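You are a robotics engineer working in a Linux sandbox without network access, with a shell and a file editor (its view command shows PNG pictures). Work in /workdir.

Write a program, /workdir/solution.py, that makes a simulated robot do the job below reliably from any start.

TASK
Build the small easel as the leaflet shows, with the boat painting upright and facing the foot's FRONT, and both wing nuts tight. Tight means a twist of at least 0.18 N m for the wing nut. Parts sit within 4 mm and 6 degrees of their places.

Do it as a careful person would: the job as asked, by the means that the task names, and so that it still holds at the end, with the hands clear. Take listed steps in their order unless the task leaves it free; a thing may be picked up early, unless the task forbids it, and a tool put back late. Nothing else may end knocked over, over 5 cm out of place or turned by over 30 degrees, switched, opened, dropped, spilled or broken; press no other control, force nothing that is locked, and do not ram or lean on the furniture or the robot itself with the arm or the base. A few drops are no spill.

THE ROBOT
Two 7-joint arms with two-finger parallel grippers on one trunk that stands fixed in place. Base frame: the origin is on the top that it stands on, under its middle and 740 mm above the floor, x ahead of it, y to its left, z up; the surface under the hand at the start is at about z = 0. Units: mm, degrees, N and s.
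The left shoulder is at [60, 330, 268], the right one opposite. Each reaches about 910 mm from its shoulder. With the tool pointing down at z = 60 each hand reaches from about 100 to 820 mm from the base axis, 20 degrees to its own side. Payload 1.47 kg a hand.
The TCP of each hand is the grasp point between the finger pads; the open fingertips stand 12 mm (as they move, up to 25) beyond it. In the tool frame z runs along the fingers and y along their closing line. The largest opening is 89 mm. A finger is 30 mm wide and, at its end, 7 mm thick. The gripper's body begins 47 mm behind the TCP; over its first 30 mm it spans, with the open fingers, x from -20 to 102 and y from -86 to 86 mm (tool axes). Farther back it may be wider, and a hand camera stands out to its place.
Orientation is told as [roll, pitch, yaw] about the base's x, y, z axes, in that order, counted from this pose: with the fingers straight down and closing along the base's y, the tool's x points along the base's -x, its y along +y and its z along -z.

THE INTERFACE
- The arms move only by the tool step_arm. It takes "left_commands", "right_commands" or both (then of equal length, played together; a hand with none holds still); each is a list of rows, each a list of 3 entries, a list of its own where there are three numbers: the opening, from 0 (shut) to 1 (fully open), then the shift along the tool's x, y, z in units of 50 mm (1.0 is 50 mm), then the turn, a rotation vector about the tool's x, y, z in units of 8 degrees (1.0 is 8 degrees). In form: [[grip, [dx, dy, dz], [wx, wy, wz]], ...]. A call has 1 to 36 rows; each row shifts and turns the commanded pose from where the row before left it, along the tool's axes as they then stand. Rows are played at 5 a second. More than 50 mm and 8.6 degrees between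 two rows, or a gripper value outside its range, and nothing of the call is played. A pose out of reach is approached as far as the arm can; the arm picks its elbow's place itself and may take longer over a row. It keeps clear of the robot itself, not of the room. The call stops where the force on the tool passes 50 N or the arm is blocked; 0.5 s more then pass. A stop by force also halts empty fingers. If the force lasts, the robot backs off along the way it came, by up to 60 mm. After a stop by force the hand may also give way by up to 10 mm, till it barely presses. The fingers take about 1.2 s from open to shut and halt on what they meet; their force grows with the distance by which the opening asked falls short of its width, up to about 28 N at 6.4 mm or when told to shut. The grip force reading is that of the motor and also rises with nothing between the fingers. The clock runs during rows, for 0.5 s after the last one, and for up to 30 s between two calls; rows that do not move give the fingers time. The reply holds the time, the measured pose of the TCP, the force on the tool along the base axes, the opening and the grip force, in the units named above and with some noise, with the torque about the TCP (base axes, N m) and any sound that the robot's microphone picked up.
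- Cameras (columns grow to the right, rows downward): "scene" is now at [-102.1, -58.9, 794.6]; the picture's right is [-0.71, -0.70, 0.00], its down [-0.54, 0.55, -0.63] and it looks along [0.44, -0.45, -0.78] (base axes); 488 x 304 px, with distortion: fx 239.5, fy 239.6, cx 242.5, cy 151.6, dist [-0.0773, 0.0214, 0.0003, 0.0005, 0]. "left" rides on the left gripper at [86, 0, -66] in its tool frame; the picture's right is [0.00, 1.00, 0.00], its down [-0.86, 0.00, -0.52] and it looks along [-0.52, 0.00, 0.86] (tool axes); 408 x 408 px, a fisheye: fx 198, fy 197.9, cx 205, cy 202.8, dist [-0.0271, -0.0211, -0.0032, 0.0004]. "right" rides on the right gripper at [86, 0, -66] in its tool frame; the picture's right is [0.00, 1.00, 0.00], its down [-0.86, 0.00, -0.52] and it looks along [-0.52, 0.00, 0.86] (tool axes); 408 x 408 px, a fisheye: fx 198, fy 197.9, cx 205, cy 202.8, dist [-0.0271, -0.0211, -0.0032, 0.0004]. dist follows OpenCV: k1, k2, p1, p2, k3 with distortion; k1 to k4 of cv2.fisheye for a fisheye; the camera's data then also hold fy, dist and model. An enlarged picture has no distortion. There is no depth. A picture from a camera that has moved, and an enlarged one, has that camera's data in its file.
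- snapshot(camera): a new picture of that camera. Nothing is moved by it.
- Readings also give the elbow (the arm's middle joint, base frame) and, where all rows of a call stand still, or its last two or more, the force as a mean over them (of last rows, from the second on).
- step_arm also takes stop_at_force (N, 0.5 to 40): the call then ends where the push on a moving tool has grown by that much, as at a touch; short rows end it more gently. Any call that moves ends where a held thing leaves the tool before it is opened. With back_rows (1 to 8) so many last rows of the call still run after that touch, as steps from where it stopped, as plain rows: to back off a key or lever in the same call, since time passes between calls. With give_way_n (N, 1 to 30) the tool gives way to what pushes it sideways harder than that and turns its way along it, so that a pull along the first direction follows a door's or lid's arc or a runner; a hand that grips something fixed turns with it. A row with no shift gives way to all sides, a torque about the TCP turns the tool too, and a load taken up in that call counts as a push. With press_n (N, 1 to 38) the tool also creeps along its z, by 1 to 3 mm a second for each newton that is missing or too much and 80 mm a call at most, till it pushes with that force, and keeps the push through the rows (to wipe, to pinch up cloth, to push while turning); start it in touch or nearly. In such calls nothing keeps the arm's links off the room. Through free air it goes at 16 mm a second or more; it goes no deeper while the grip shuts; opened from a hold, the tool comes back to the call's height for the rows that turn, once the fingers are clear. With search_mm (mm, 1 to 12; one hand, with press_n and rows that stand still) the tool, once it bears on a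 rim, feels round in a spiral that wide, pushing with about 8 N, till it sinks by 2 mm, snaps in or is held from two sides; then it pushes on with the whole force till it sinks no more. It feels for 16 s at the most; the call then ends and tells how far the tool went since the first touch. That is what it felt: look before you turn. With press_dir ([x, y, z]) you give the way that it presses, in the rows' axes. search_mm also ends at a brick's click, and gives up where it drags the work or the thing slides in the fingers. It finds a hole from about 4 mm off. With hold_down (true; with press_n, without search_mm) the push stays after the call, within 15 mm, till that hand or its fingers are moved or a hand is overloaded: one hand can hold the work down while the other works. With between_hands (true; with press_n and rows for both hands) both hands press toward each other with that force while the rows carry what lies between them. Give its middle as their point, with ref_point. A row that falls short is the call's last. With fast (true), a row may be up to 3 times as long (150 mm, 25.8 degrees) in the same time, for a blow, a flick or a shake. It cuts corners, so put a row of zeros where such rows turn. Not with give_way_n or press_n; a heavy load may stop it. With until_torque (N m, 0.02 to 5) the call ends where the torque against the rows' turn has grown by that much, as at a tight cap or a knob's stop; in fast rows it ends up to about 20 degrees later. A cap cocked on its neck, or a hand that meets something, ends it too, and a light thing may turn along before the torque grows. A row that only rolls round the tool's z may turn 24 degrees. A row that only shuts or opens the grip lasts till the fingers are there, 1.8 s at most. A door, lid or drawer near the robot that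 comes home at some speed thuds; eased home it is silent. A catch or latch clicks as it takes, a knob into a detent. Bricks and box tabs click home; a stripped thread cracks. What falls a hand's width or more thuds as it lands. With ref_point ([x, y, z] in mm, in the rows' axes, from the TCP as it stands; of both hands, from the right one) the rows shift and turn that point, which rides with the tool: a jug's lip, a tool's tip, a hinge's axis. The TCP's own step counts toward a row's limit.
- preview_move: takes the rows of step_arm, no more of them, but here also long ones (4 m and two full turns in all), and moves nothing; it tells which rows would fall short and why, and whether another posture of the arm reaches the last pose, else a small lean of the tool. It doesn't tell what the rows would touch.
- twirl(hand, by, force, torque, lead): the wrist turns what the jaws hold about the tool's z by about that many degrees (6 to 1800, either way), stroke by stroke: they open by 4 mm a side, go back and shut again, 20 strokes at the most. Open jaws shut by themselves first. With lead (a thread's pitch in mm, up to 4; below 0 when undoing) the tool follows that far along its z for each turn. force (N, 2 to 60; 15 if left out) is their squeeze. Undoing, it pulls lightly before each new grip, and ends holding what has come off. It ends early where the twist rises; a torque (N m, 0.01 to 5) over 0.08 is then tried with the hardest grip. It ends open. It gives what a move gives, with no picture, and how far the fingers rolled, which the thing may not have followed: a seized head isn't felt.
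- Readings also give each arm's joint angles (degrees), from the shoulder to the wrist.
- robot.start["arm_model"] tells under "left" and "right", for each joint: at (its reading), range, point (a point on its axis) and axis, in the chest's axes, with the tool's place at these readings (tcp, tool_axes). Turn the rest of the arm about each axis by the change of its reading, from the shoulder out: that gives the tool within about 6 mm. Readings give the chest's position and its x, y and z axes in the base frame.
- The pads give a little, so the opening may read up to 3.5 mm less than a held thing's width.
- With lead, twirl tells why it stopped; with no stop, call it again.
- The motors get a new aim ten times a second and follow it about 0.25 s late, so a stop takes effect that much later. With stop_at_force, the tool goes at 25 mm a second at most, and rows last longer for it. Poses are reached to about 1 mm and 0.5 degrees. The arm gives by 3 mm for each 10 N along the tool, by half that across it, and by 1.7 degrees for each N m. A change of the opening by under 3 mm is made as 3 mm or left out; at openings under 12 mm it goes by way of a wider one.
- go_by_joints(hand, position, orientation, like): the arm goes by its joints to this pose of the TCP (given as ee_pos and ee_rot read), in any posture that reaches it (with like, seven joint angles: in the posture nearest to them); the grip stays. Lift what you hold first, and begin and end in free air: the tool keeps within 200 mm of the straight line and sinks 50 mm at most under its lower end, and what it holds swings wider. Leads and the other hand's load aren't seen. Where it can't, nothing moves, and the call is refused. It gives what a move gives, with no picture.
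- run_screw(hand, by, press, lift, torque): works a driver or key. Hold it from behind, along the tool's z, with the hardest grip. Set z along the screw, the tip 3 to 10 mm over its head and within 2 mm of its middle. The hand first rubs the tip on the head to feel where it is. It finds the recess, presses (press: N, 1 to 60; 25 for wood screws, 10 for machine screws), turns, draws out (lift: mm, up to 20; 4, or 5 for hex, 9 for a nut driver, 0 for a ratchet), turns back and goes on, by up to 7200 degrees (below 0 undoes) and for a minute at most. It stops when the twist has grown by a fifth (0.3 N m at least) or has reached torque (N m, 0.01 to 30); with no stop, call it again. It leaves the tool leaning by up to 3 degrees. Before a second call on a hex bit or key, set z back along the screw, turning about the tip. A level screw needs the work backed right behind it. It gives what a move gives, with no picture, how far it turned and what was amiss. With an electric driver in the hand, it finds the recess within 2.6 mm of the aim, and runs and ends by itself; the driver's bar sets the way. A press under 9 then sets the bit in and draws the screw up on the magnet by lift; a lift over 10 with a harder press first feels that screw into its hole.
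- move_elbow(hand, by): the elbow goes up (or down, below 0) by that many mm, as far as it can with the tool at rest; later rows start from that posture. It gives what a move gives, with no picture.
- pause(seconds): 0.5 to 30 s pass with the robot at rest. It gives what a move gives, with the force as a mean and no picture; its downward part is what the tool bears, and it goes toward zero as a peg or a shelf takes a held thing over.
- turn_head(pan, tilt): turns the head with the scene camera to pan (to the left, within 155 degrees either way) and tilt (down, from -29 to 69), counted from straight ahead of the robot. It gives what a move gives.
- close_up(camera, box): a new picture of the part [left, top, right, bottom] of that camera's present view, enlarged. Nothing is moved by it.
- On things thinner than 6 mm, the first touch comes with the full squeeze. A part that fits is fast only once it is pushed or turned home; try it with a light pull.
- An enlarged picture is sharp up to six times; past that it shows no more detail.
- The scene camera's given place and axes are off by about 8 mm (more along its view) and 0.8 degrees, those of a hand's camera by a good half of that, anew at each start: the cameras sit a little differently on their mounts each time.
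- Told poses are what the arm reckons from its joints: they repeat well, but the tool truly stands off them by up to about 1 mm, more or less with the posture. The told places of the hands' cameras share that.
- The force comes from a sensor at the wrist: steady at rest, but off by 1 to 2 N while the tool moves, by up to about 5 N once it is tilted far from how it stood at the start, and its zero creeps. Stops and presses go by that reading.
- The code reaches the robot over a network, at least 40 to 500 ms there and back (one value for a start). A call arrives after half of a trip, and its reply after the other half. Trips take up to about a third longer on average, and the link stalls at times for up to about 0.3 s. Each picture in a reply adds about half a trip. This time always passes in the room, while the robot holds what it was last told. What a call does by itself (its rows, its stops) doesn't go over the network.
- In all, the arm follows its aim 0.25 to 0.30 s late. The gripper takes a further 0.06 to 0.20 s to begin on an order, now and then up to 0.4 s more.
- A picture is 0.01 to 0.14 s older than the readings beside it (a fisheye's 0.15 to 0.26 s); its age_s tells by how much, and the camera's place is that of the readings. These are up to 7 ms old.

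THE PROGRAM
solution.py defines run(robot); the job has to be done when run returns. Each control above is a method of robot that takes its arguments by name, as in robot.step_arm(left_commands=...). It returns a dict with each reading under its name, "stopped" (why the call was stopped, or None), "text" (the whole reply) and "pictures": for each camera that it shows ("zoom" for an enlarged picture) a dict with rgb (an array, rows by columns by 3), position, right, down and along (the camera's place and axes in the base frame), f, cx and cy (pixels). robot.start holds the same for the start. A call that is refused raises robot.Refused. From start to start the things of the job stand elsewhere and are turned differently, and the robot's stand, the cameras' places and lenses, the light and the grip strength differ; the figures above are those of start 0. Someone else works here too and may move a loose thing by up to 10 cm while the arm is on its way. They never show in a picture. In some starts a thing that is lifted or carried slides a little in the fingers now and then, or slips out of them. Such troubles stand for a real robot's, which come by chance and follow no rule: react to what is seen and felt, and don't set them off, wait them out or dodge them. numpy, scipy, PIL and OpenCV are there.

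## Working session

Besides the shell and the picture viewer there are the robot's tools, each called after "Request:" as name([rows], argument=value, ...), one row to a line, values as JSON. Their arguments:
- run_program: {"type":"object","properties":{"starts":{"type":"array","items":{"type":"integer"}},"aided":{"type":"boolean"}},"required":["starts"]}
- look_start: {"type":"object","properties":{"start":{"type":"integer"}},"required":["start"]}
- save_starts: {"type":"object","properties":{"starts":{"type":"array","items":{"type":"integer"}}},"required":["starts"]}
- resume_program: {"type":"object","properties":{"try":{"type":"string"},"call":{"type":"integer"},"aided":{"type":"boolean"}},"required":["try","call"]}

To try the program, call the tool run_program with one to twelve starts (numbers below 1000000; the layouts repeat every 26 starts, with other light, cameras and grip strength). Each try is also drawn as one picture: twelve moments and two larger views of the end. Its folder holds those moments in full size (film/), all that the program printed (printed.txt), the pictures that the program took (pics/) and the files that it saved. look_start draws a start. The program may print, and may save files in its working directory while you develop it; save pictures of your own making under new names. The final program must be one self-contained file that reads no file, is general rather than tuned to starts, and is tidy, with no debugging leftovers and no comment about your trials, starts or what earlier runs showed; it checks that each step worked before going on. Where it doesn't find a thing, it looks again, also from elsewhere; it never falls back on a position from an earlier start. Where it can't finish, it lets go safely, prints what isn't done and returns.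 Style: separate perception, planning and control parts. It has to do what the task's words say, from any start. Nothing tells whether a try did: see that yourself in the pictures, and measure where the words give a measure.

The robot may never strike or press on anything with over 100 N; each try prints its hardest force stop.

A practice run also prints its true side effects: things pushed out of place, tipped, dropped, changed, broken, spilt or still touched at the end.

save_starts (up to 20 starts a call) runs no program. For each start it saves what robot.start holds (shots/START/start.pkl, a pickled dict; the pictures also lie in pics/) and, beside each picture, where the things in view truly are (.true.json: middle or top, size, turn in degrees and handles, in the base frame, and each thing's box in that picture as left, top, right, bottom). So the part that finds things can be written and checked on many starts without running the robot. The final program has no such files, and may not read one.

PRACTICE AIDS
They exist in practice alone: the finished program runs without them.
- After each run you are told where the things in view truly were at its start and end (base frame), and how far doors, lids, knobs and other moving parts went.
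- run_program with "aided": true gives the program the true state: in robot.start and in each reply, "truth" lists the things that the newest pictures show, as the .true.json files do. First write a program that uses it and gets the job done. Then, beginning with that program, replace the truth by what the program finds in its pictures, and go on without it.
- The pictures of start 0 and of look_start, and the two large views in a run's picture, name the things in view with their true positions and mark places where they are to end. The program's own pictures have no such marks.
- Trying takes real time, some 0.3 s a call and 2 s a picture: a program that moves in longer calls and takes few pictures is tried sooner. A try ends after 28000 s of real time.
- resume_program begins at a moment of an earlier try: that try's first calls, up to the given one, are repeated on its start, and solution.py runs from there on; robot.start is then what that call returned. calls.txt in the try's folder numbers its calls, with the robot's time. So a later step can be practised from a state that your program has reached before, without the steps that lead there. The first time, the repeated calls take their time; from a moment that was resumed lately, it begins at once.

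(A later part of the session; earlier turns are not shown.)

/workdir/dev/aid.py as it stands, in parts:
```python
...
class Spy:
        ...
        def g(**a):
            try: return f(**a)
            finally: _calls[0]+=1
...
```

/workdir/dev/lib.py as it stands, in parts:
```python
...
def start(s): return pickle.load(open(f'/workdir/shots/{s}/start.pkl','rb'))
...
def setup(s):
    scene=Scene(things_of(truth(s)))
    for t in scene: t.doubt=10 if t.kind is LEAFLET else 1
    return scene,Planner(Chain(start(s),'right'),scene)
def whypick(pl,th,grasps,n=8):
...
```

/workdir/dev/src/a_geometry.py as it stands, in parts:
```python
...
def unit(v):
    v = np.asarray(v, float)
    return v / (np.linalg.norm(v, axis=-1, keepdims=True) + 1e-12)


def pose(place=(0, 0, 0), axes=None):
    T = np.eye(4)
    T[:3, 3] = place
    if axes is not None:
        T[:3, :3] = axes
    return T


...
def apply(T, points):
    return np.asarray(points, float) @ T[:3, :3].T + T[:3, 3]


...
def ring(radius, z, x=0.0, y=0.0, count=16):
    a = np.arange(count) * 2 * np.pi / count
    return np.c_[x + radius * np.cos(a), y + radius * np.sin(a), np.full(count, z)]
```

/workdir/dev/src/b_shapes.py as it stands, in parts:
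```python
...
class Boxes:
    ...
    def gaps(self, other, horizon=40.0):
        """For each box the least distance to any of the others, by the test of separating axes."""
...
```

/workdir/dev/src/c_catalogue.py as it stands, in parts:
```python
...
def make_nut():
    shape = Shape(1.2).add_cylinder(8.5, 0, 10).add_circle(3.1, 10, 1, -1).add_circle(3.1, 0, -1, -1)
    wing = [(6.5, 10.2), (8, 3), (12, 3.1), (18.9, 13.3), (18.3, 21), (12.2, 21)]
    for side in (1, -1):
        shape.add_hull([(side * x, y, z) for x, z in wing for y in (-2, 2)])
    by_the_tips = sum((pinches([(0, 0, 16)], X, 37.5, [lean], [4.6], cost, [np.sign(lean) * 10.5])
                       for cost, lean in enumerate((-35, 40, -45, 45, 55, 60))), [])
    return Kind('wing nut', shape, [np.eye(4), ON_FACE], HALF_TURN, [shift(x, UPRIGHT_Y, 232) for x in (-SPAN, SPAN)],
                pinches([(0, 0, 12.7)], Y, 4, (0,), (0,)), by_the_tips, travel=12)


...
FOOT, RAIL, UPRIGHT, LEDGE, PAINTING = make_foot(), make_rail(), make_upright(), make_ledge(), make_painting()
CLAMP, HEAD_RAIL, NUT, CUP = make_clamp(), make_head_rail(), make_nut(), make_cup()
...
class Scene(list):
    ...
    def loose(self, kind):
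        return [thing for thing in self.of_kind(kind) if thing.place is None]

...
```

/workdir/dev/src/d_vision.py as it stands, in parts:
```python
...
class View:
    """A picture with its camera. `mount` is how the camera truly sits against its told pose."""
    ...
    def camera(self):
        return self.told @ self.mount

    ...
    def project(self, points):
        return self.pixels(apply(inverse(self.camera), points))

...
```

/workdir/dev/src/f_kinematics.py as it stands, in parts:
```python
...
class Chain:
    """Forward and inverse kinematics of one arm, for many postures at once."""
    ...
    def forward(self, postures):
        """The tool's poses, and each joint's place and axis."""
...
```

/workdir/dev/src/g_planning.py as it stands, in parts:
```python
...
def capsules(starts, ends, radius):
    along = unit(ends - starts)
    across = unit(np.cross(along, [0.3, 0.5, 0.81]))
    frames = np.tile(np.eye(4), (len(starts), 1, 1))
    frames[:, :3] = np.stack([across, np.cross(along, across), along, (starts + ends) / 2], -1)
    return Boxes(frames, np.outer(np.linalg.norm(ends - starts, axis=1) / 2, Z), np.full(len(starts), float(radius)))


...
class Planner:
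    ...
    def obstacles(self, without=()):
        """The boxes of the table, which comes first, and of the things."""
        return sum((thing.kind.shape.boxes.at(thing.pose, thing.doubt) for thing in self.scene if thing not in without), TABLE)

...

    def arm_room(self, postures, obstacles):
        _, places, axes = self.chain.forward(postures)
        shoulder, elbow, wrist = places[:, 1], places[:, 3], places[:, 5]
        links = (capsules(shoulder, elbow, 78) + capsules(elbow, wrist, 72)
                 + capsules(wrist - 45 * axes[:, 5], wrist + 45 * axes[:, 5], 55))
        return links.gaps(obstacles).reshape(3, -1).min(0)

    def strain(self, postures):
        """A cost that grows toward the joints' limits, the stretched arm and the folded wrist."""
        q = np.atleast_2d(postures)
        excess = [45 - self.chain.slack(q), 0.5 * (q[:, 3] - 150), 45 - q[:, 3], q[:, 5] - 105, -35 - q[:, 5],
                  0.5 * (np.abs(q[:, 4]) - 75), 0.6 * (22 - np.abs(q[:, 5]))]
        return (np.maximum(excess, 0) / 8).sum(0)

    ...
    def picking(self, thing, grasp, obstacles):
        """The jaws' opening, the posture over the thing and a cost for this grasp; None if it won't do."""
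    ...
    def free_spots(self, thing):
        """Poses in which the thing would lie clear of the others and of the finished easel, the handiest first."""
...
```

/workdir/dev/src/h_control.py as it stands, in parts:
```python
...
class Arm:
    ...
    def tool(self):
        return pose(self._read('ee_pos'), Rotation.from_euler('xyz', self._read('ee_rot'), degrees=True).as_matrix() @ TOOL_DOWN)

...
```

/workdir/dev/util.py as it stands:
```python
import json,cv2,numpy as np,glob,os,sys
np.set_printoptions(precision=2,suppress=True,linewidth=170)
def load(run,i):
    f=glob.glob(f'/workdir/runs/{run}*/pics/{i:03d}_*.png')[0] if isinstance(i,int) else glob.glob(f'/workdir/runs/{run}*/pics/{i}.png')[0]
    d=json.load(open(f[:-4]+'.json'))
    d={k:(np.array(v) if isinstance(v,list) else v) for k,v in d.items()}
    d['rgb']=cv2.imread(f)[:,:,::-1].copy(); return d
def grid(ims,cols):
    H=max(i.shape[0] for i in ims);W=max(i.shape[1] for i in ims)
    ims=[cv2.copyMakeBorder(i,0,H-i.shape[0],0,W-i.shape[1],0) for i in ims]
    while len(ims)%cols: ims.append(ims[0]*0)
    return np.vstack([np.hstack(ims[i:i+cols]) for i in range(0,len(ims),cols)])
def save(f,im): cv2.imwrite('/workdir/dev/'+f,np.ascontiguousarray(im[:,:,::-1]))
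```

```bash
cd /workdir/dev && cat > t.py <<'E'
from lib import *
def links(ch,q):
    _,p,a=ch.forward(q); p,a=p[0],a[0]; S,E,W=p[1],p[3],p[5]
    up=a[2]*np.sign(a[2]@(E-S)); fw=a[4]*np.sign(a[4]@(W-E))
    return [(S,S+48*a[1],52),(S+48*a[1],S+48*a[1]+110*up,50),(S,S+215*up,50),(S+215*up,E,50),(E-42*a[3],E+42*a[3],48),(E,W-270*fw,50),(W-270*fw,W,46),(W-35*a[5],W+35*a[5],44)]
ims=[]
for s in (0,7,15,4):
    r=start(s); v=View(r['pictures']['scene']); k=1.9; im=cv2.resize(v.rgb,None,fx=k,fy=k,interpolation=cv2.INTER_CUBIC)
    for h in('left','right'):
        ch=Chain(r,h); m=np.zeros(im.shape[:2],np.uint8)
        for A,B,R in links(ch,r[h+'_joint angles']):
            for t in np.linspace(0,1,25):
                c=A+t*(B-A); d=unit(c-v.camera[:3,3]); u=unit(np.cross(d,Z)); w=np.cross(d,u)
                pts=v.project(c+ring(R,0,count=24)[:,:2]@np.array([u,w]))*k+(k-1)/2
                cv2.fillConvexPoly(m,pts.round().astype(np.int32),1)
        cv2.drawContours(im,cv2.findContours(m,cv2.RETR_LIST,cv2.CHAIN_APPROX_NONE)[0],-1,(255,0,0),1)
    ims.append(im[:,:820])
save('m.png',grid(ims,2))
E
python t.py
```

```text
(no output)
```

View /workdir/dev/m.png

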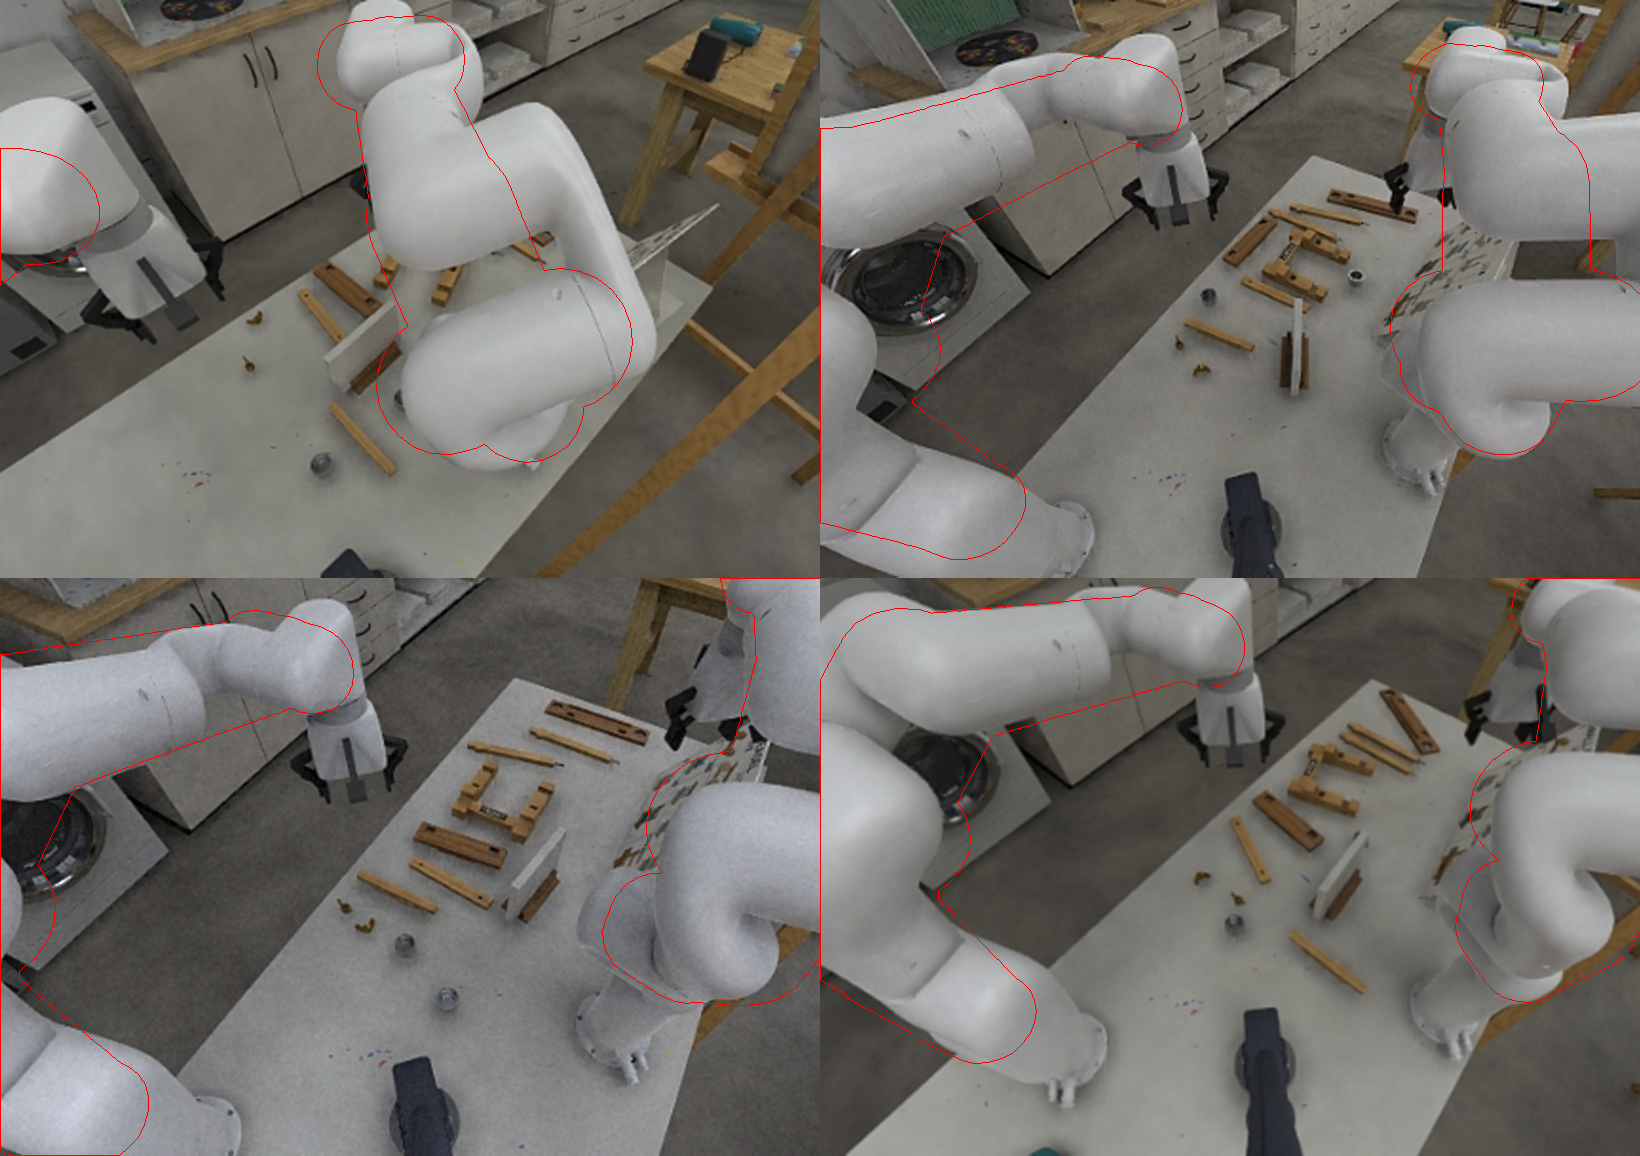

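```bash
cd /workdir/dev && python - <<'E'
s=open('t.py').read()
a=s.index("    return [(S"); b=s.index("ims=[]")
s=s[:a]+'''    K=W-245*fw
    return [(S,S+62*a[1],52),(S,S+230*up,48),(S+230*up,E,48),(E,E-58*a[3],46),(E-58*a[3],K-55*a[3],42),(K-55*a[3],K,46),(K,W-40*a[5],46),(W-42*a[5],W,44)]
'''+s[b:]
s=s.replace("(0,7,15,4)","(0,7,12,21)").replace("k=1.9","k=1.6").replace("im[:,:820]","im")
open('t.py','w').write(s)
E
python t.py
```

```text
(no output)
```

View /workdir/dev/m.png

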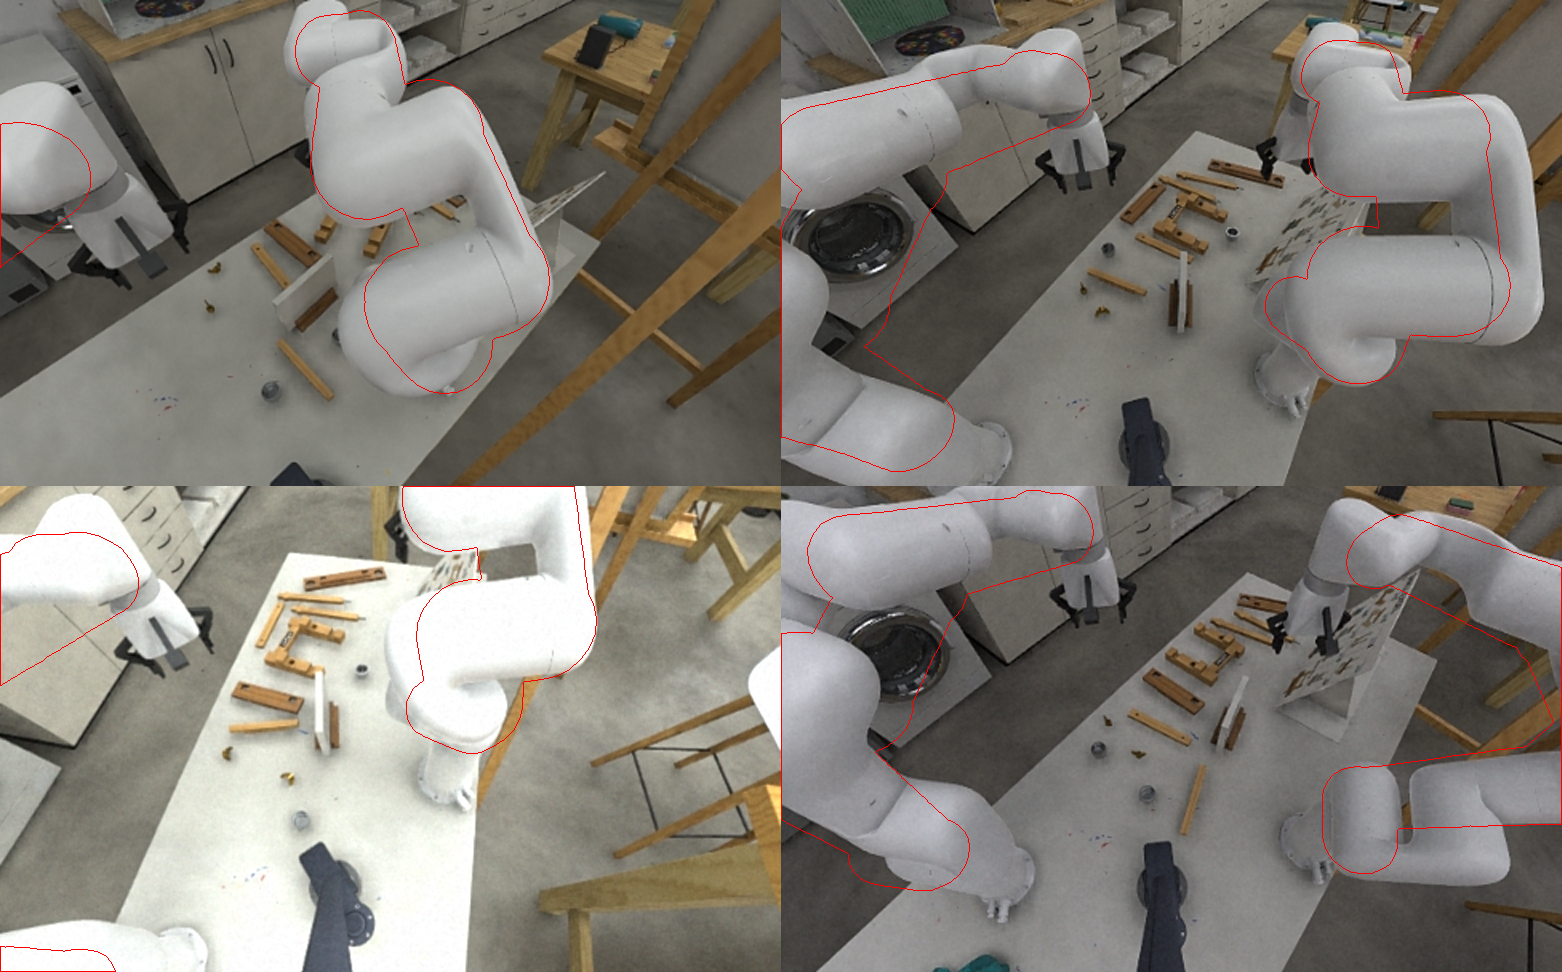

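```bash
cd /workdir/dev && python - <<'E'
p='src/g_planning.py'; s=open(p).read()
a=s.index("    def arm_room("); b=s.index("    def strain(")
s=s[:a]+'''    def arm_room(self, postures, obstacles):
        """The room round the arm's links, whose struts stand out to one side."""
        _, places, axes = self.chain.forward(postures)
        shoulder, elbow, wrist = places[:, 1], places[:, 3], places[:, 5]
        upper, fore = (axes[:, k] * np.sign(np.sum(axes[:, k] * way, 1))[:, None]
                       for k, way in ((2, elbow - shoulder), (4, wrist - elbow)))
        waist, knee, side = shoulder + 135 * upper, wrist - 245 * fore, -68 * axes[:, 3]
        links = [(waist, waist - 60 * axes[:, 1]), (waist, shoulder + 250 * upper), (elbow, elbow + side),
                 (elbow + side, knee + side), (knee + side, knee), (knee, wrist), (wrist - 110 * fore, wrist - 42 * axes[:, 5])]
        return capsules(*(np.concatenate(ends) for ends in zip(*links)), 48).gaps(obstacles).reshape(len(links), -1).min(0)

'''+s[b:]
open(p,'w').write(s)
p='src/c_catalogue.py'; s=open(p).read()
s=s.replace("[np.sign(lean) * 10.5]","[-np.sign(lean) * 10.5]"); open(p,'w').write(s)
E
cat > t.py <<'E'
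from lib import *
for s in (0,3,6):
    sc,pl=setup(s); th=sc.loose(LEDGE)[0]; ob=pl.obstacles([th])
    print(s,th.middle,np.linalg.norm((th.middle-pl.chain.shoulder)[:2]),len(pl.free_spots(th)),[round(g.cost,1) for g in LEDGE.carries if pl.picking(th,g,ob)])
    whypick(pl,th,LEDGE.grasps,1)
    if s: whypick(pl,th,[g for g in LEDGE.carries if np.linalg.norm((th.pose@g.tool)[:2,3]-pl.chain.shoulder[:2])<770],6)
sc,pl=setup(7); th=[t for t in sc.loose(NUT) if t.pose[2,2]<.5][0]; whypick(pl,th,NUT.carries,12)
E
python t.py
```

```text
0 [ 424.  -778.    10.5] 577.2978520659851 162 [0.2, 0.2, 1.2, 1.2, 1.4, 1.4, 2.4, 2.4, 1.4, 1.4, 2.4, 2.4, 2.7, 2.7, 3.7, 3.7, 2.7, 2.7, 3.7, 3.7, 1.0, 1.0, 2.0, 2.0, 2.2, 2.2, 3.2, 3.2, 2.2, 2.2, 3.2, 3.2, 3.5, 3.5, 4.5, 4.5, 3.5, 3.5, 4.5, 4.5, 2.5, 2.5, 3.5, 3.5, 3.7, 3.7, 4.7, 4.7, 3.7, 3.7, 4.7, 4.7, 5.0, 6.0, 6.0, 5.0, 6.0, 6.0, 4.6, 4.6, 5.6, 5.6, 5.8, 5.8, 6.8, 6.8, 5.8, 5.8, 6.8, 6.8, 7.1, 8.1, 8.1, 7.1, 8.1, 8.1, 7.4, 7.4, 8.4, 8.4, 8.6, 8.6, 9.6, 9.6, 8.6, 8.6, 9.6, 9.6, 9.9, 10.9, 10.9, 9.9, 10.9, 10.9]
  pick 0.0 [  0. -16.  37.] lean 0 0.1 [(12.4, 'table', 0), (40.0, 'back rail', 0)] [-52.  37.   0.  98.   0.  45. 131.] True [40.]
3 [ 797.  -653.    10.5] 804.7282376678478 70 []
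  pick 0.0 [  0. -16.  37.] lean 0 None [(12.4, 'table', 0), (40.0, 'back rail', 0)] [-23.  69.   0.  40.   0.  66.  79.] False [17.]
6 [ 832.  -495.    10.5] 789.3792229974133 22 [4.5, 4.5, 6.0, 6.8, 9.6]
  pick 0.0 [  0. -16.  37.] lean 0 None [(12.4, 'table', 0), (40.0, 'back rail', 0)] [-13.  68.   0.  42.   0.  67. 126.] False [7.]
  pick 2.0 [-35.   0.  23.] lean 0 None [(2.6, 'table', 0), (32.6, 'upright', 3)] [-14.  81.   0.  18.   0.  78. 125.] False [-64.]
  pick 2.0 [-35.   0.  23.] lean 0 None [(2.6, 'table', 0), (32.6, 'upright', 7)] [-14.  81.   0.  18.   0.  78. -55.] False [-64.]
  pick 3.2 [-41.   0.  27.] lean 15 None [(2.6, 'table', 0), (33.2, 'upright', 7)] [-18.  81.   0.  23.  14.  69. -63.] False [-62.]
  pick 3.2 [-41.   0.  27.] lean -15 None [(2.6, 'table', 0), (30.0, 'leaflet', 11)] [-18.  87.   0.  11.  13.  74. 118.] False [-95.]
  pick 3.5 [-55.   0.  23.] lean 0 None [(2.6, 'table', 0), (32.6, 'upright', 3)] [-15.  68.   0.  32.   0.  67. 124.] False [7.]
  pick 3.5 [-55.   0.  23.] lean 0 None [(2.6, 'table', 0), (32.6, 'upright', 7)] [-15.  71.   0.  29.   0.  70. -56.] False [-10.]
  pick 0.0 [ 0. 20. 26.] lean 55 None [(-22.8, 'trunk', 13), (1.7, 'table', 0)] [ 76.  21.   0. 140. -94.  51. 156.] True [40.]
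  pick 1.0 [ 0. 21. 24.] lean -50 None [(-16.4, 'table', 11), (-7.3, 'trunk', 13)] [ 72.  19.   0. 140. -92.  45. -29.] True [40.]
  pick 2.0 [ 0. 21. 22.] lean 45 2.9 [(1.8, 'table', 0), (9.7, 'trunk', 13)] [ 69.  17.   0. 139. -89.  40. 146.] True [40.]
  pick 3.0 [ 0. 21. 22.] lean -45 None [(-5.6, 'table', 11), (9.7, 'trunk', 13)] [ 69.  17.   0. 139. -89.  40. -34.] True [40.]
  pick 4.0 [ 0. 22. 19.] lean -35 0.3 [(2.1, 'table', 0), (40.0, 'back rail', 0)] [ 63.  15.   0. 139. -79.  30. -48.] True [40.]
  pick 5.0 [ 0. 22. 17.] lean -30 0.0 [(2.3, 'table', 0), (39.6, 'wing nut', 0)] [ 61.  15.   0. 139. -72.  26. -57.] True [40.]
```

```bash
cd /workdir/dev && cat > t.py <<'E'
from lib import *
for s in range(26):
    sc,pl=setup(s); th=sc.loose(LEDGE)[0]
    for u in sc.loose(UPRIGHT): sc.remove(u)
    ob=pl.obstacles([th]); d=(th.middle-pl.chain.shoulder)*[1,1,0]; lip=(th.pose@LEDGE.grasps[0].tool)[:2,3]-pl.chain.shoulder[:2]
    p=pl.picking(th,LEDGE.grasps[0],ob) or pl.picking(th,LEDGE.grasps[1],ob)
    c=[] if p else sorted((round(g.cost+p2[2],1),int(abs(apply(g.tool,[0,0,17])[0])),round(np.degrees(np.arcsin(abs(g.tool[2,0]))))) for g in LEDGE.carries if (p2:=pl.picking(th,g,ob)))
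    print(s,'r %.0f lip %.0f ang %.0f'%(np.linalg.norm(d),np.linalg.norm(lip),np.degrees(np.arccos(abs(unit(d)@th.pose[:3,0])))),p and round(p[2],1),[(float(a),b,c) for a,b,c in c[:3]])
E
python t.py
```

```text
0 r 577 lip 590 ang 48 0.1 []
1 r 692 lip 683 ang 35 0.0 []
2 r 624 lip 612 ang 49 0.0 []
3 r 805 lip 821 ang 78 None []
4 r 784 lip 778 ang 22 None [(1.4, 16, 15), (2.2, 36, 15), (2.7, 19, 30)]
5 r 799 lip 809 ang 39 None [(3.3, 10, 30), (3.3, 10, 30), (3.7, 19, 30)]
6 r 789 lip 803 ang 53 None [(4.5, 39, 30), (4.5, 39, 30), (6.0, 59, 30)]
7 r 698 lip 682 ang 71 0.0 []
8 r 804 lip 818 ang 55 None [(10.9, 99, 30), (10.9, 99, 30)]
9 r 746 lip 730 ang 84 None []
10 r 769 lip 753 ang 77 None []
11 r 777 lip 761 ang 70 None []
12 r 744 lip 728 ang 82 None []
13 r 734 lip 750 ang 86 None []
14 r 734 lip 724 ang 41 None [(1.0, 35, 0), (1.4, 16, 15), (1.4, 16, 15)]
15 r 785 lip 801 ang 70 None []
16 r 818 lip 802 ang 78 None []
17 r 718 lip 703 ang 69 0.0 []
18 r 779 lip 795 ang 80 None []
19 r 706 lip 690 ang 70 0.0 []
20 r 787 lip 803 ang 83 None []
21 r 772 lip 788 ang 77 None []
22 r 806 lip 818 ang 44 None [(4.5, 39, 30), (4.5, 39, 30), (6.0, 59, 30)]
23 r 772 lip 757 ang 71 None []
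24 r 762 lip 777 ang 67 None [(8.1, 79, 30), (8.1, 79, 30), (10.0, 96, 15)]
25 r 706 lip 697 ang 35 0.0 []
```

```bash
cd /workdir/dev; ls -la . src; wc -l src/*; cat build.py; cat src/a_geometry.py src/b_shapes.py
```

```text
.:
total 5676
drwxr-xr-x 3 agent agent    4096 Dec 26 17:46 .
drwxr-xr-x 7 agent agent    4096 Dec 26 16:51 ..
-rw-r--r-- 1 agent agent    4373 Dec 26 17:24 aid.py
-rw-r--r-- 1 agent agent    3227 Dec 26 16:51 base.py
-rw-r--r-- 1 agent agent     927 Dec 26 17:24 build.py
-rw-r--r-- 1 agent agent    1729 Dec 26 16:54 d2.py
-rw-r--r-- 1 agent agent     880 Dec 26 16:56 d3.py
-rw-r--r-- 1 agent agent    1993 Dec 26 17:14 d4.py
-rw-r--r-- 1 agent agent    4918 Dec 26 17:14 dims.py
-rw-r--r-- 1 agent agent     646 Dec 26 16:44 kin0.py
-rw-r--r-- 1 agent agent  428641 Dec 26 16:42 lay.png
-rw-r--r-- 1 agent agent    1938 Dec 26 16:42 layouts.py
-rw-r--r-- 1 agent agent    1635 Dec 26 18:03 lib.py
-rw-r--r-- 1 agent agent     482 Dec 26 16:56 lib0.py
-rw-r--r-- 1 agent agent 2005558 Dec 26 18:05 m.png
-rw-r--r-- 1 agent agent 3237249 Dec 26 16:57 m2.png
-rw-r--r-- 1 agent agent    1546 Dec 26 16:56 models0.py
-rw-r--r-- 1 agent agent     609 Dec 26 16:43 mont.py
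-rw-r--r-- 1 agent agent    1131 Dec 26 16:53 o2.py
-rw-r--r-- 1 agent agent    1351 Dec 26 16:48 ortho.py
-rw-r--r-- 1 agent agent   10628 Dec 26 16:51 pre.py
drwxr-xr-x 2 agent agent    4096 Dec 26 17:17 src
-rw-r--r-- 1 agent agent     705 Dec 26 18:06 t.py
-rw-r--r-- 1 agent agent     617 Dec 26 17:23 tb.py
-rw-r--r-- 1 agent agent     494 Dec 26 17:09 tgap.py
-rw-r--r-- 1 agent agent     677 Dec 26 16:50 tk.py
-rw-r--r-- 1 agent agent    1733 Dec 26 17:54 tplan.py
-rw-r--r-- 1 agent agent     862 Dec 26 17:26 tr.py
-rw-r--r-- 1 agent agent     796 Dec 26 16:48 util.py
-rw-r--r-- 1 agent agent    3110 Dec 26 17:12 x1.py
-rw-r--r-- 1 agent agent     975 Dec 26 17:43 x2.py
-rw-r--r-- 1 agent agent     623 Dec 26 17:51 x3.py

src:
total 100
drwxr-xr-x 2 agent agent  4096 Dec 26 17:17 .
drwxr-xr-x 3 agent agent  4096 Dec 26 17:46 ..
-rw-r--r-- 1 agent agent  2441 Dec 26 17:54 a_geometry.py
-rw-r--r-- 1 agent agent  8394 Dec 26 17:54 b_shapes.py
-rw-r--r-- 1 agent agent 11454 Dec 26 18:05 c_catalogue.py
-rw-r--r-- 1 agent agent 12196 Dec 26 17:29 d_vision.py
-rw-r--r-- 1 agent agent  5064 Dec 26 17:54 f_kinematics.py
-rw-r--r-- 1 agent agent 16444 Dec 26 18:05 g_planning.py
-rw-r--r-- 1 agent agent  5302 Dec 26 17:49 h_control.py
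-rw-r--r-- 1 agent agent  7620 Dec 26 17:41 i_worker.py
-rw-r--r-- 1 agent agent  5749 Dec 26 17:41 j_job.py
   91 src/a_geometry.py
  172 src/b_shapes.py
  242 src/c_catalogue.py
  237 src/d_vision.py
   93 src/f_kinematics.py
  308 src/g_planning.py
  129 src/h_control.py
  163 src/i_worker.py
  112 src/j_job.py
 1547 total
import sys,glob,re
# build.py [extra files...]: dev build;  build.py final: without DEV lines
final=sys.argv[1:]==['final']
s=''.join(open(f).read() for f in sorted(glob.glob('/workdir/dev/src/*.py')))
if final: s=''.join(l for l in s.splitlines(True) if not l.rstrip().endswith('# DEV'))
else:
    s+=open('/workdir/dev/aid.py').read()
    if '@' in sys.argv:
        import pickle,base64
        i=sys.argv.index('@'); run,call=sys.argv[i+1],int(sys.argv[i+2]); del sys.argv[i:]
        f=open(glob.glob(f'/workdir/runs/{run}_*/ck.pkl')[0],'rb'); best=None
        while f.peek(1):
            c,d=pickle.load(f)
            if c<=call: best=(c,d)
        print('checkpoint',best[0]); s+='RESUME=%r\n'%base64.b64encode(pickle.dumps((call,best[1]))).decode()
    for f in sys.argv[1:]: s+='\n'+open('/workdir/dev/'+f).read()
open('/workdir/solution.py','w').write(s); compile(s,'s','exec'); print(len(s.splitlines()),'lines')
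import functools
import itertools
from dataclasses import dataclass, field, replace

import cv2
import numpy as np
from scipy.optimize import least_squares
from scipy.sparse.csgraph import dijkstra
from scipy.spatial import ConvexHull
from scipy.spatial.transform import Rotation

# ======================================================================================
# Geometry. Poses are 4 x 4 matrices; lengths are in mm and angles in degrees.
# ======================================================================================

X, Y, Z = np.eye(3)
TOOL_DOWN = np.diag([-1.0, 1.0, -1.0])


def unit(v):
    v = np.asarray(v, float)
    return v / (np.linalg.norm(v, axis=-1, keepdims=True) + 1e-12)


def pose(place=(0, 0, 0), axes=None):
    T = np.eye(4)
    T[:3, 3] = place
    if axes is not None:
        T[:3, :3] = axes
    return T


def shift(x=0.0, y=0.0, z=0.0):
    return pose((x, y, z))


def turn(axis, degrees=1.0):
    return pose(axes=Rotation.from_rotvec(np.asarray(axis, float) * degrees, degrees=True).as_matrix())


def inverse(T):
    return pose(-T[:3, :3].T @ T[:3, 3], T[:3, :3].T)


def apply(T, points):
    return np.asarray(points, float) @ T[:3, :3].T + T[:3, 3]


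def rotation_vector(T):
    return Rotation.from_matrix(T[:3, :3]).as_rotvec(degrees=True)


def twist_pose(twist):
    """The pose for a small motion given as three shifts and a rotation vector."""
    return pose(twist[:3], turn(twist[3:])[:3, :3])


def pose_twist(T):
    return np.r_[T[:3, 3], rotation_vector(T)]


def apart(A, B):
    """The distance and the angle between two poses."""
    return np.linalg.norm(A[:3, 3] - B[:3, 3]), np.linalg.norm(rotation_vector(inverse(A) @ B))


def between(A, B, share):
    place = A[:3, 3] + share * (B[:3, 3] - A[:3, 3])
    return pose(place, (A @ turn(rotation_vector(inverse(A) @ B), share))[:3, :3])


def bearing(v):
    return np.degrees(np.arctan2(v[1], v[0]))


def box(x0, x1, y0, y1, z0, z1):
    return np.array([sorted((x0, x1)), sorted((y0, y1)), sorted((z0, z1))], float)


def box_corners(b):
    return np.array(list(itertools.product(*b)))


def both_sides(*boxes):
    """The boxes and their mirror images about x = 0."""
    return list(boxes) + [box(*-b[0], *b[1], *b[2]) for b in boxes]


def ring(radius, z, x=0.0, y=0.0, count=16):
    a = np.arange(count) * 2 * np.pi / count
    return np.c_[x + radius * np.cos(a), y + radius * np.sin(a), np.full(count, z)]


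# ======================================================================================
# Shapes: what the things look like and how much room they take
# ======================================================================================

@dataclass
class Boxes:
    """Rounded boxes, each with a frame, half sizes and a radius by which it is swollen."""

    frames: np.ndarray
    halves: np.ndarray
    radii: np.ndarray

    @classmethod
    def of(cls, boxes, frame=np.eye(4), radius=0.0):
        boxes = np.reshape(boxes, (-1, 3, 2))
        frames = np.reshape([frame @ pose(middle) for middle in boxes.mean(2)], (-1, 4, 4))
        return cls(frames, (boxes[..., 1] - boxes[..., 0]) / 2, np.full(len(boxes), float(radius)))

    def __add__(self, other):
        return Boxes(*(np.concatenate(pair) for pair in zip(vars(self).values(), vars(other).values())))

    def __getitem__(self, rows):
        return Boxes(*(values[rows] for values in vars(self).values()))

    def at(self, poses, swell=0.0):
        """A copy of the boxes at each of the poses."""
        poses = np.reshape(poses, (-1, 1, 4, 4))
        return Boxes((poses @ self.frames).reshape(-1, 4, 4), np.tile(self.halves, (len(poses), 1)),
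                     np.tile(self.radii + swell, len(poses)))

    def gaps(self, other, horizon=40.0):
        """For each box the least distance to any of the others, by the test of separating axes."""
        offsets = np.einsum('mnk,nkj->mnj', self.frames[:, None, :3, 3] - other.frames[:, :3, 3], other.frames[:, :3, :3])
        rough = np.linalg.norm(np.maximum(np.abs(offsets) - other.halves, 0), axis=2) - other.radii
        mine, theirs = np.nonzero(rough < horizon + (np.linalg.norm(self.halves, axis=1) + self.radii)[:, None])
        a, b, t = other.halves[theirs], self.halves[mine], offsets[mine, theirs]
        R = other.frames[theirs, :3, :3].transpose(0, 2, 1) @ self.frames[mine, :3, :3]
        size = np.abs(R)
        by_first = np.abs(t) - a - np.einsum('kij,kj->ki', size, b)
        by_second = np.abs(np.einsum('ki,kij->kj', t, R)) - b - np.einsum('ki,kij->kj', a, size)
        u, v = [1, 2, 0], [2, 0, 1]
        by_edges = (np.abs(t[:, v, None] * R[:, u] - t[:, u, None] * R[:, v])
                    - a[:, u, None] * size[:, v] - a[:, v, None] * size[:, u]
                    - b[:, None, u] * size[:, :, v] - b[:, None, v] * size[:, :, u])
        by_edges = np.where(size < 0.999, by_edges / np.sqrt(np.maximum(1 - R * R, 1e-6)), -np.inf)
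        found = np.c_[by_first, by_second, by_edges.reshape(-1, 9)].max(1) - self.radii[mine] - other.radii[theirs]
        least = np.full(len(self.radii), horizon)
        np.minimum.at(least, mine, found)
        return least


class Shape:
    """Convex solids, with points along their edges for matching against pictures.

    A row of `edges` holds a point, its tangent, the normals of the two faces that meet
    there, its kind, and whether it is of a warm colour, as `warm` stood when it was added.
    """

    RIDGE, GROOVE, ROUND, PRINT = range(4)

    def __init__(self, spacing=2.5, warm=True):
        self.spacing, self.warm = spacing, warm
        self.edges = np.zeros((0, 14))
        self.solids = []
        self.planes = []
        self.boxes = Boxes.of([])

    def add_solid(self, corners, frame=np.eye(4)):
        self.boxes += Boxes.of(np.c_[np.min(corners, 0), np.max(corners, 0)], frame)
        corners = apply(frame, corners)
        self.solids.append(corners)
        self.planes.append(np.unique(ConvexHull(corners).equations.round(5), axis=0))
        return self

    def add_line(self, a, b, first, second, kind=RIDGE):
        a, b = np.asarray(a, float), np.asarray(b, float)
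        length = np.linalg.norm(b - a)
        count = int(np.clip(length / self.spacing, min(length / 1.5, 6), 45))
        if length > 2.5:
            inset = min(1.5, length / 4) / length
            points = a + np.linspace(inset, 1 - inset, count)[:, None] * (b - a)
            rest = np.r_[unit(b - a), unit(first), unit(second), kind, self.warm and kind != self.PRINT]
            self.edges = np.vstack([self.edges, np.c_[points, np.tile(rest, (count, 1))]])
        return self

    def add_blocks(self, blocks, holes=()):
        """The union of the boxes in `blocks`, less the boxes in `holes`."""
        cuts = [np.unique([b[k] for b in list(blocks) + list(holes)]) for k in range(3)]
        middles = np.stack(np.meshgrid(*[(c[1:] + c[:-1]) / 2 for c in cuts], indexing='ij'), -1)

        def within(boxes):
            return sum(((middles > b[:, 0]) & (middles < b[:, 1])).all(-1) for b in boxes) > 0

        filled = np.pad(within(blocks) & ~np.bool_(within(holes)), 1)
        for k in range(3):
            i, j = (k + 1) % 3, (k + 2) % 3
            cells = filled.transpose(i, j, k)
            for a, b in itertools.product(range(len(cuts[i])), range(len(cuts[j]))):
                around = [tuple(cells[a:a + 2, b:b + 2, c + 1].ravel()) for c in range(len(cuts[k]) - 1)]
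                for quarters, run in itertools.groupby(enumerate(around), key=lambda item: item[1]):
                    if sum(quarters) % 2:
                        run = [c for c, _ in run]
                        ridge = sum(quarters) == 1
                        odd = quarters.index(ridge)
                        sign = 1 if ridge else -1
                        ends = np.zeros((2, 3))
                        ends[:, i], ends[:, j], ends[:, k] = cuts[i][a], cuts[j][b], cuts[k][[run[0], run[-1] + 1]]
                        self.add_line(*ends, np.eye(3)[i] * sign * (1 - odd // 2 * 2),
                                      np.eye(3)[j] * sign * (1 - odd % 2 * 2), self.RIDGE if ridge else self.GROOVE)
        for b in blocks:
            self.add_solid(box_corners(b))
        return self

    def add_circle(self, radius, z, facing, outward=1, x=0.0, y=0.0):
        """The rim where a level face (facing up: 1, down: -1) meets a round wall."""
        count = int(np.clip(radius * 5, 16, 48))
        radial = ring(1, 0, count=count)
        rows = np.c_[ring(radius, z, x, y, count), np.cross(Z, radial), np.tile(Z * facing, (count, 1)),
                     radial * outward, np.tile([self.RIDGE, self.warm], (count, 1))]
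        self.edges = np.vstack([self.edges, rows])
        return self

    def add_cylinder(self, radius, z0, z1, rims=(-1, 1), solid=True):
        sides = ring(1, 0, count=24)
        half = turn(Z, 7.5)
        for side in sides:
            self.add_line(side * radius + Z * z0, side * radius + Z * z1,
                          apply(half, side), apply(inverse(half), side), self.ROUND)
        for facing in rims:
            self.add_circle(radius, z1 if facing > 0 else z0, facing)
        return self.add_solid(np.vstack([ring(radius, z, count=12) for z in (z0, z1)])) if solid else self

    def add_hull(self, corners):
        hull = ConvexHull(corners)
        normals = hull.equations[:, :3]
        for face, neighbours in enumerate(hull.neighbors):
            for k, other in enumerate(neighbours):
                if other > face and normals[face] @ normals[other] < 0.99:
                    self.add_line(*hull.points[np.delete(hull.simplices[face], k)], normals[face], normals[other])
        return self.add_solid(corners)

    def add_print(self, corners, normal):
        for a, b in zip(corners, np.roll(corners, -1, 0)):
            self.add_line(a, b, normal, normal, self.PRINT)
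        return self

    def drop_edges(self, unwanted):
        self.edges = self.edges[~unwanted(*self.edges[:, :3].T)]
        return self

    @property
    def corners(self):
        return np.vstack(self.solids)

    @property
    def middle(self):
        return (self.corners.min(0) + self.corners.max(0)) / 2

    def hides(self, points, eye):
        """Which of the points lie behind a solid as seen from the eye (all in the shape's frame)."""
        hidden = np.zeros(len(points), bool)
        rays = eye - points
        for planes in self.planes:
            height = points @ planes[:, :3].T + planes[:, 3] + 0.15
            rate = rays @ planes[:, :3].T
            crossing = -height / np.where(np.abs(rate) < 1e-9, 1e-9, rate)
            enter = np.where(rate < -1e-9, crossing, 0).max(1)
            leave = np.where(rate > -1e-9, crossing, 1).min(1)
            hidden |= enter < leave
        return hidden
```

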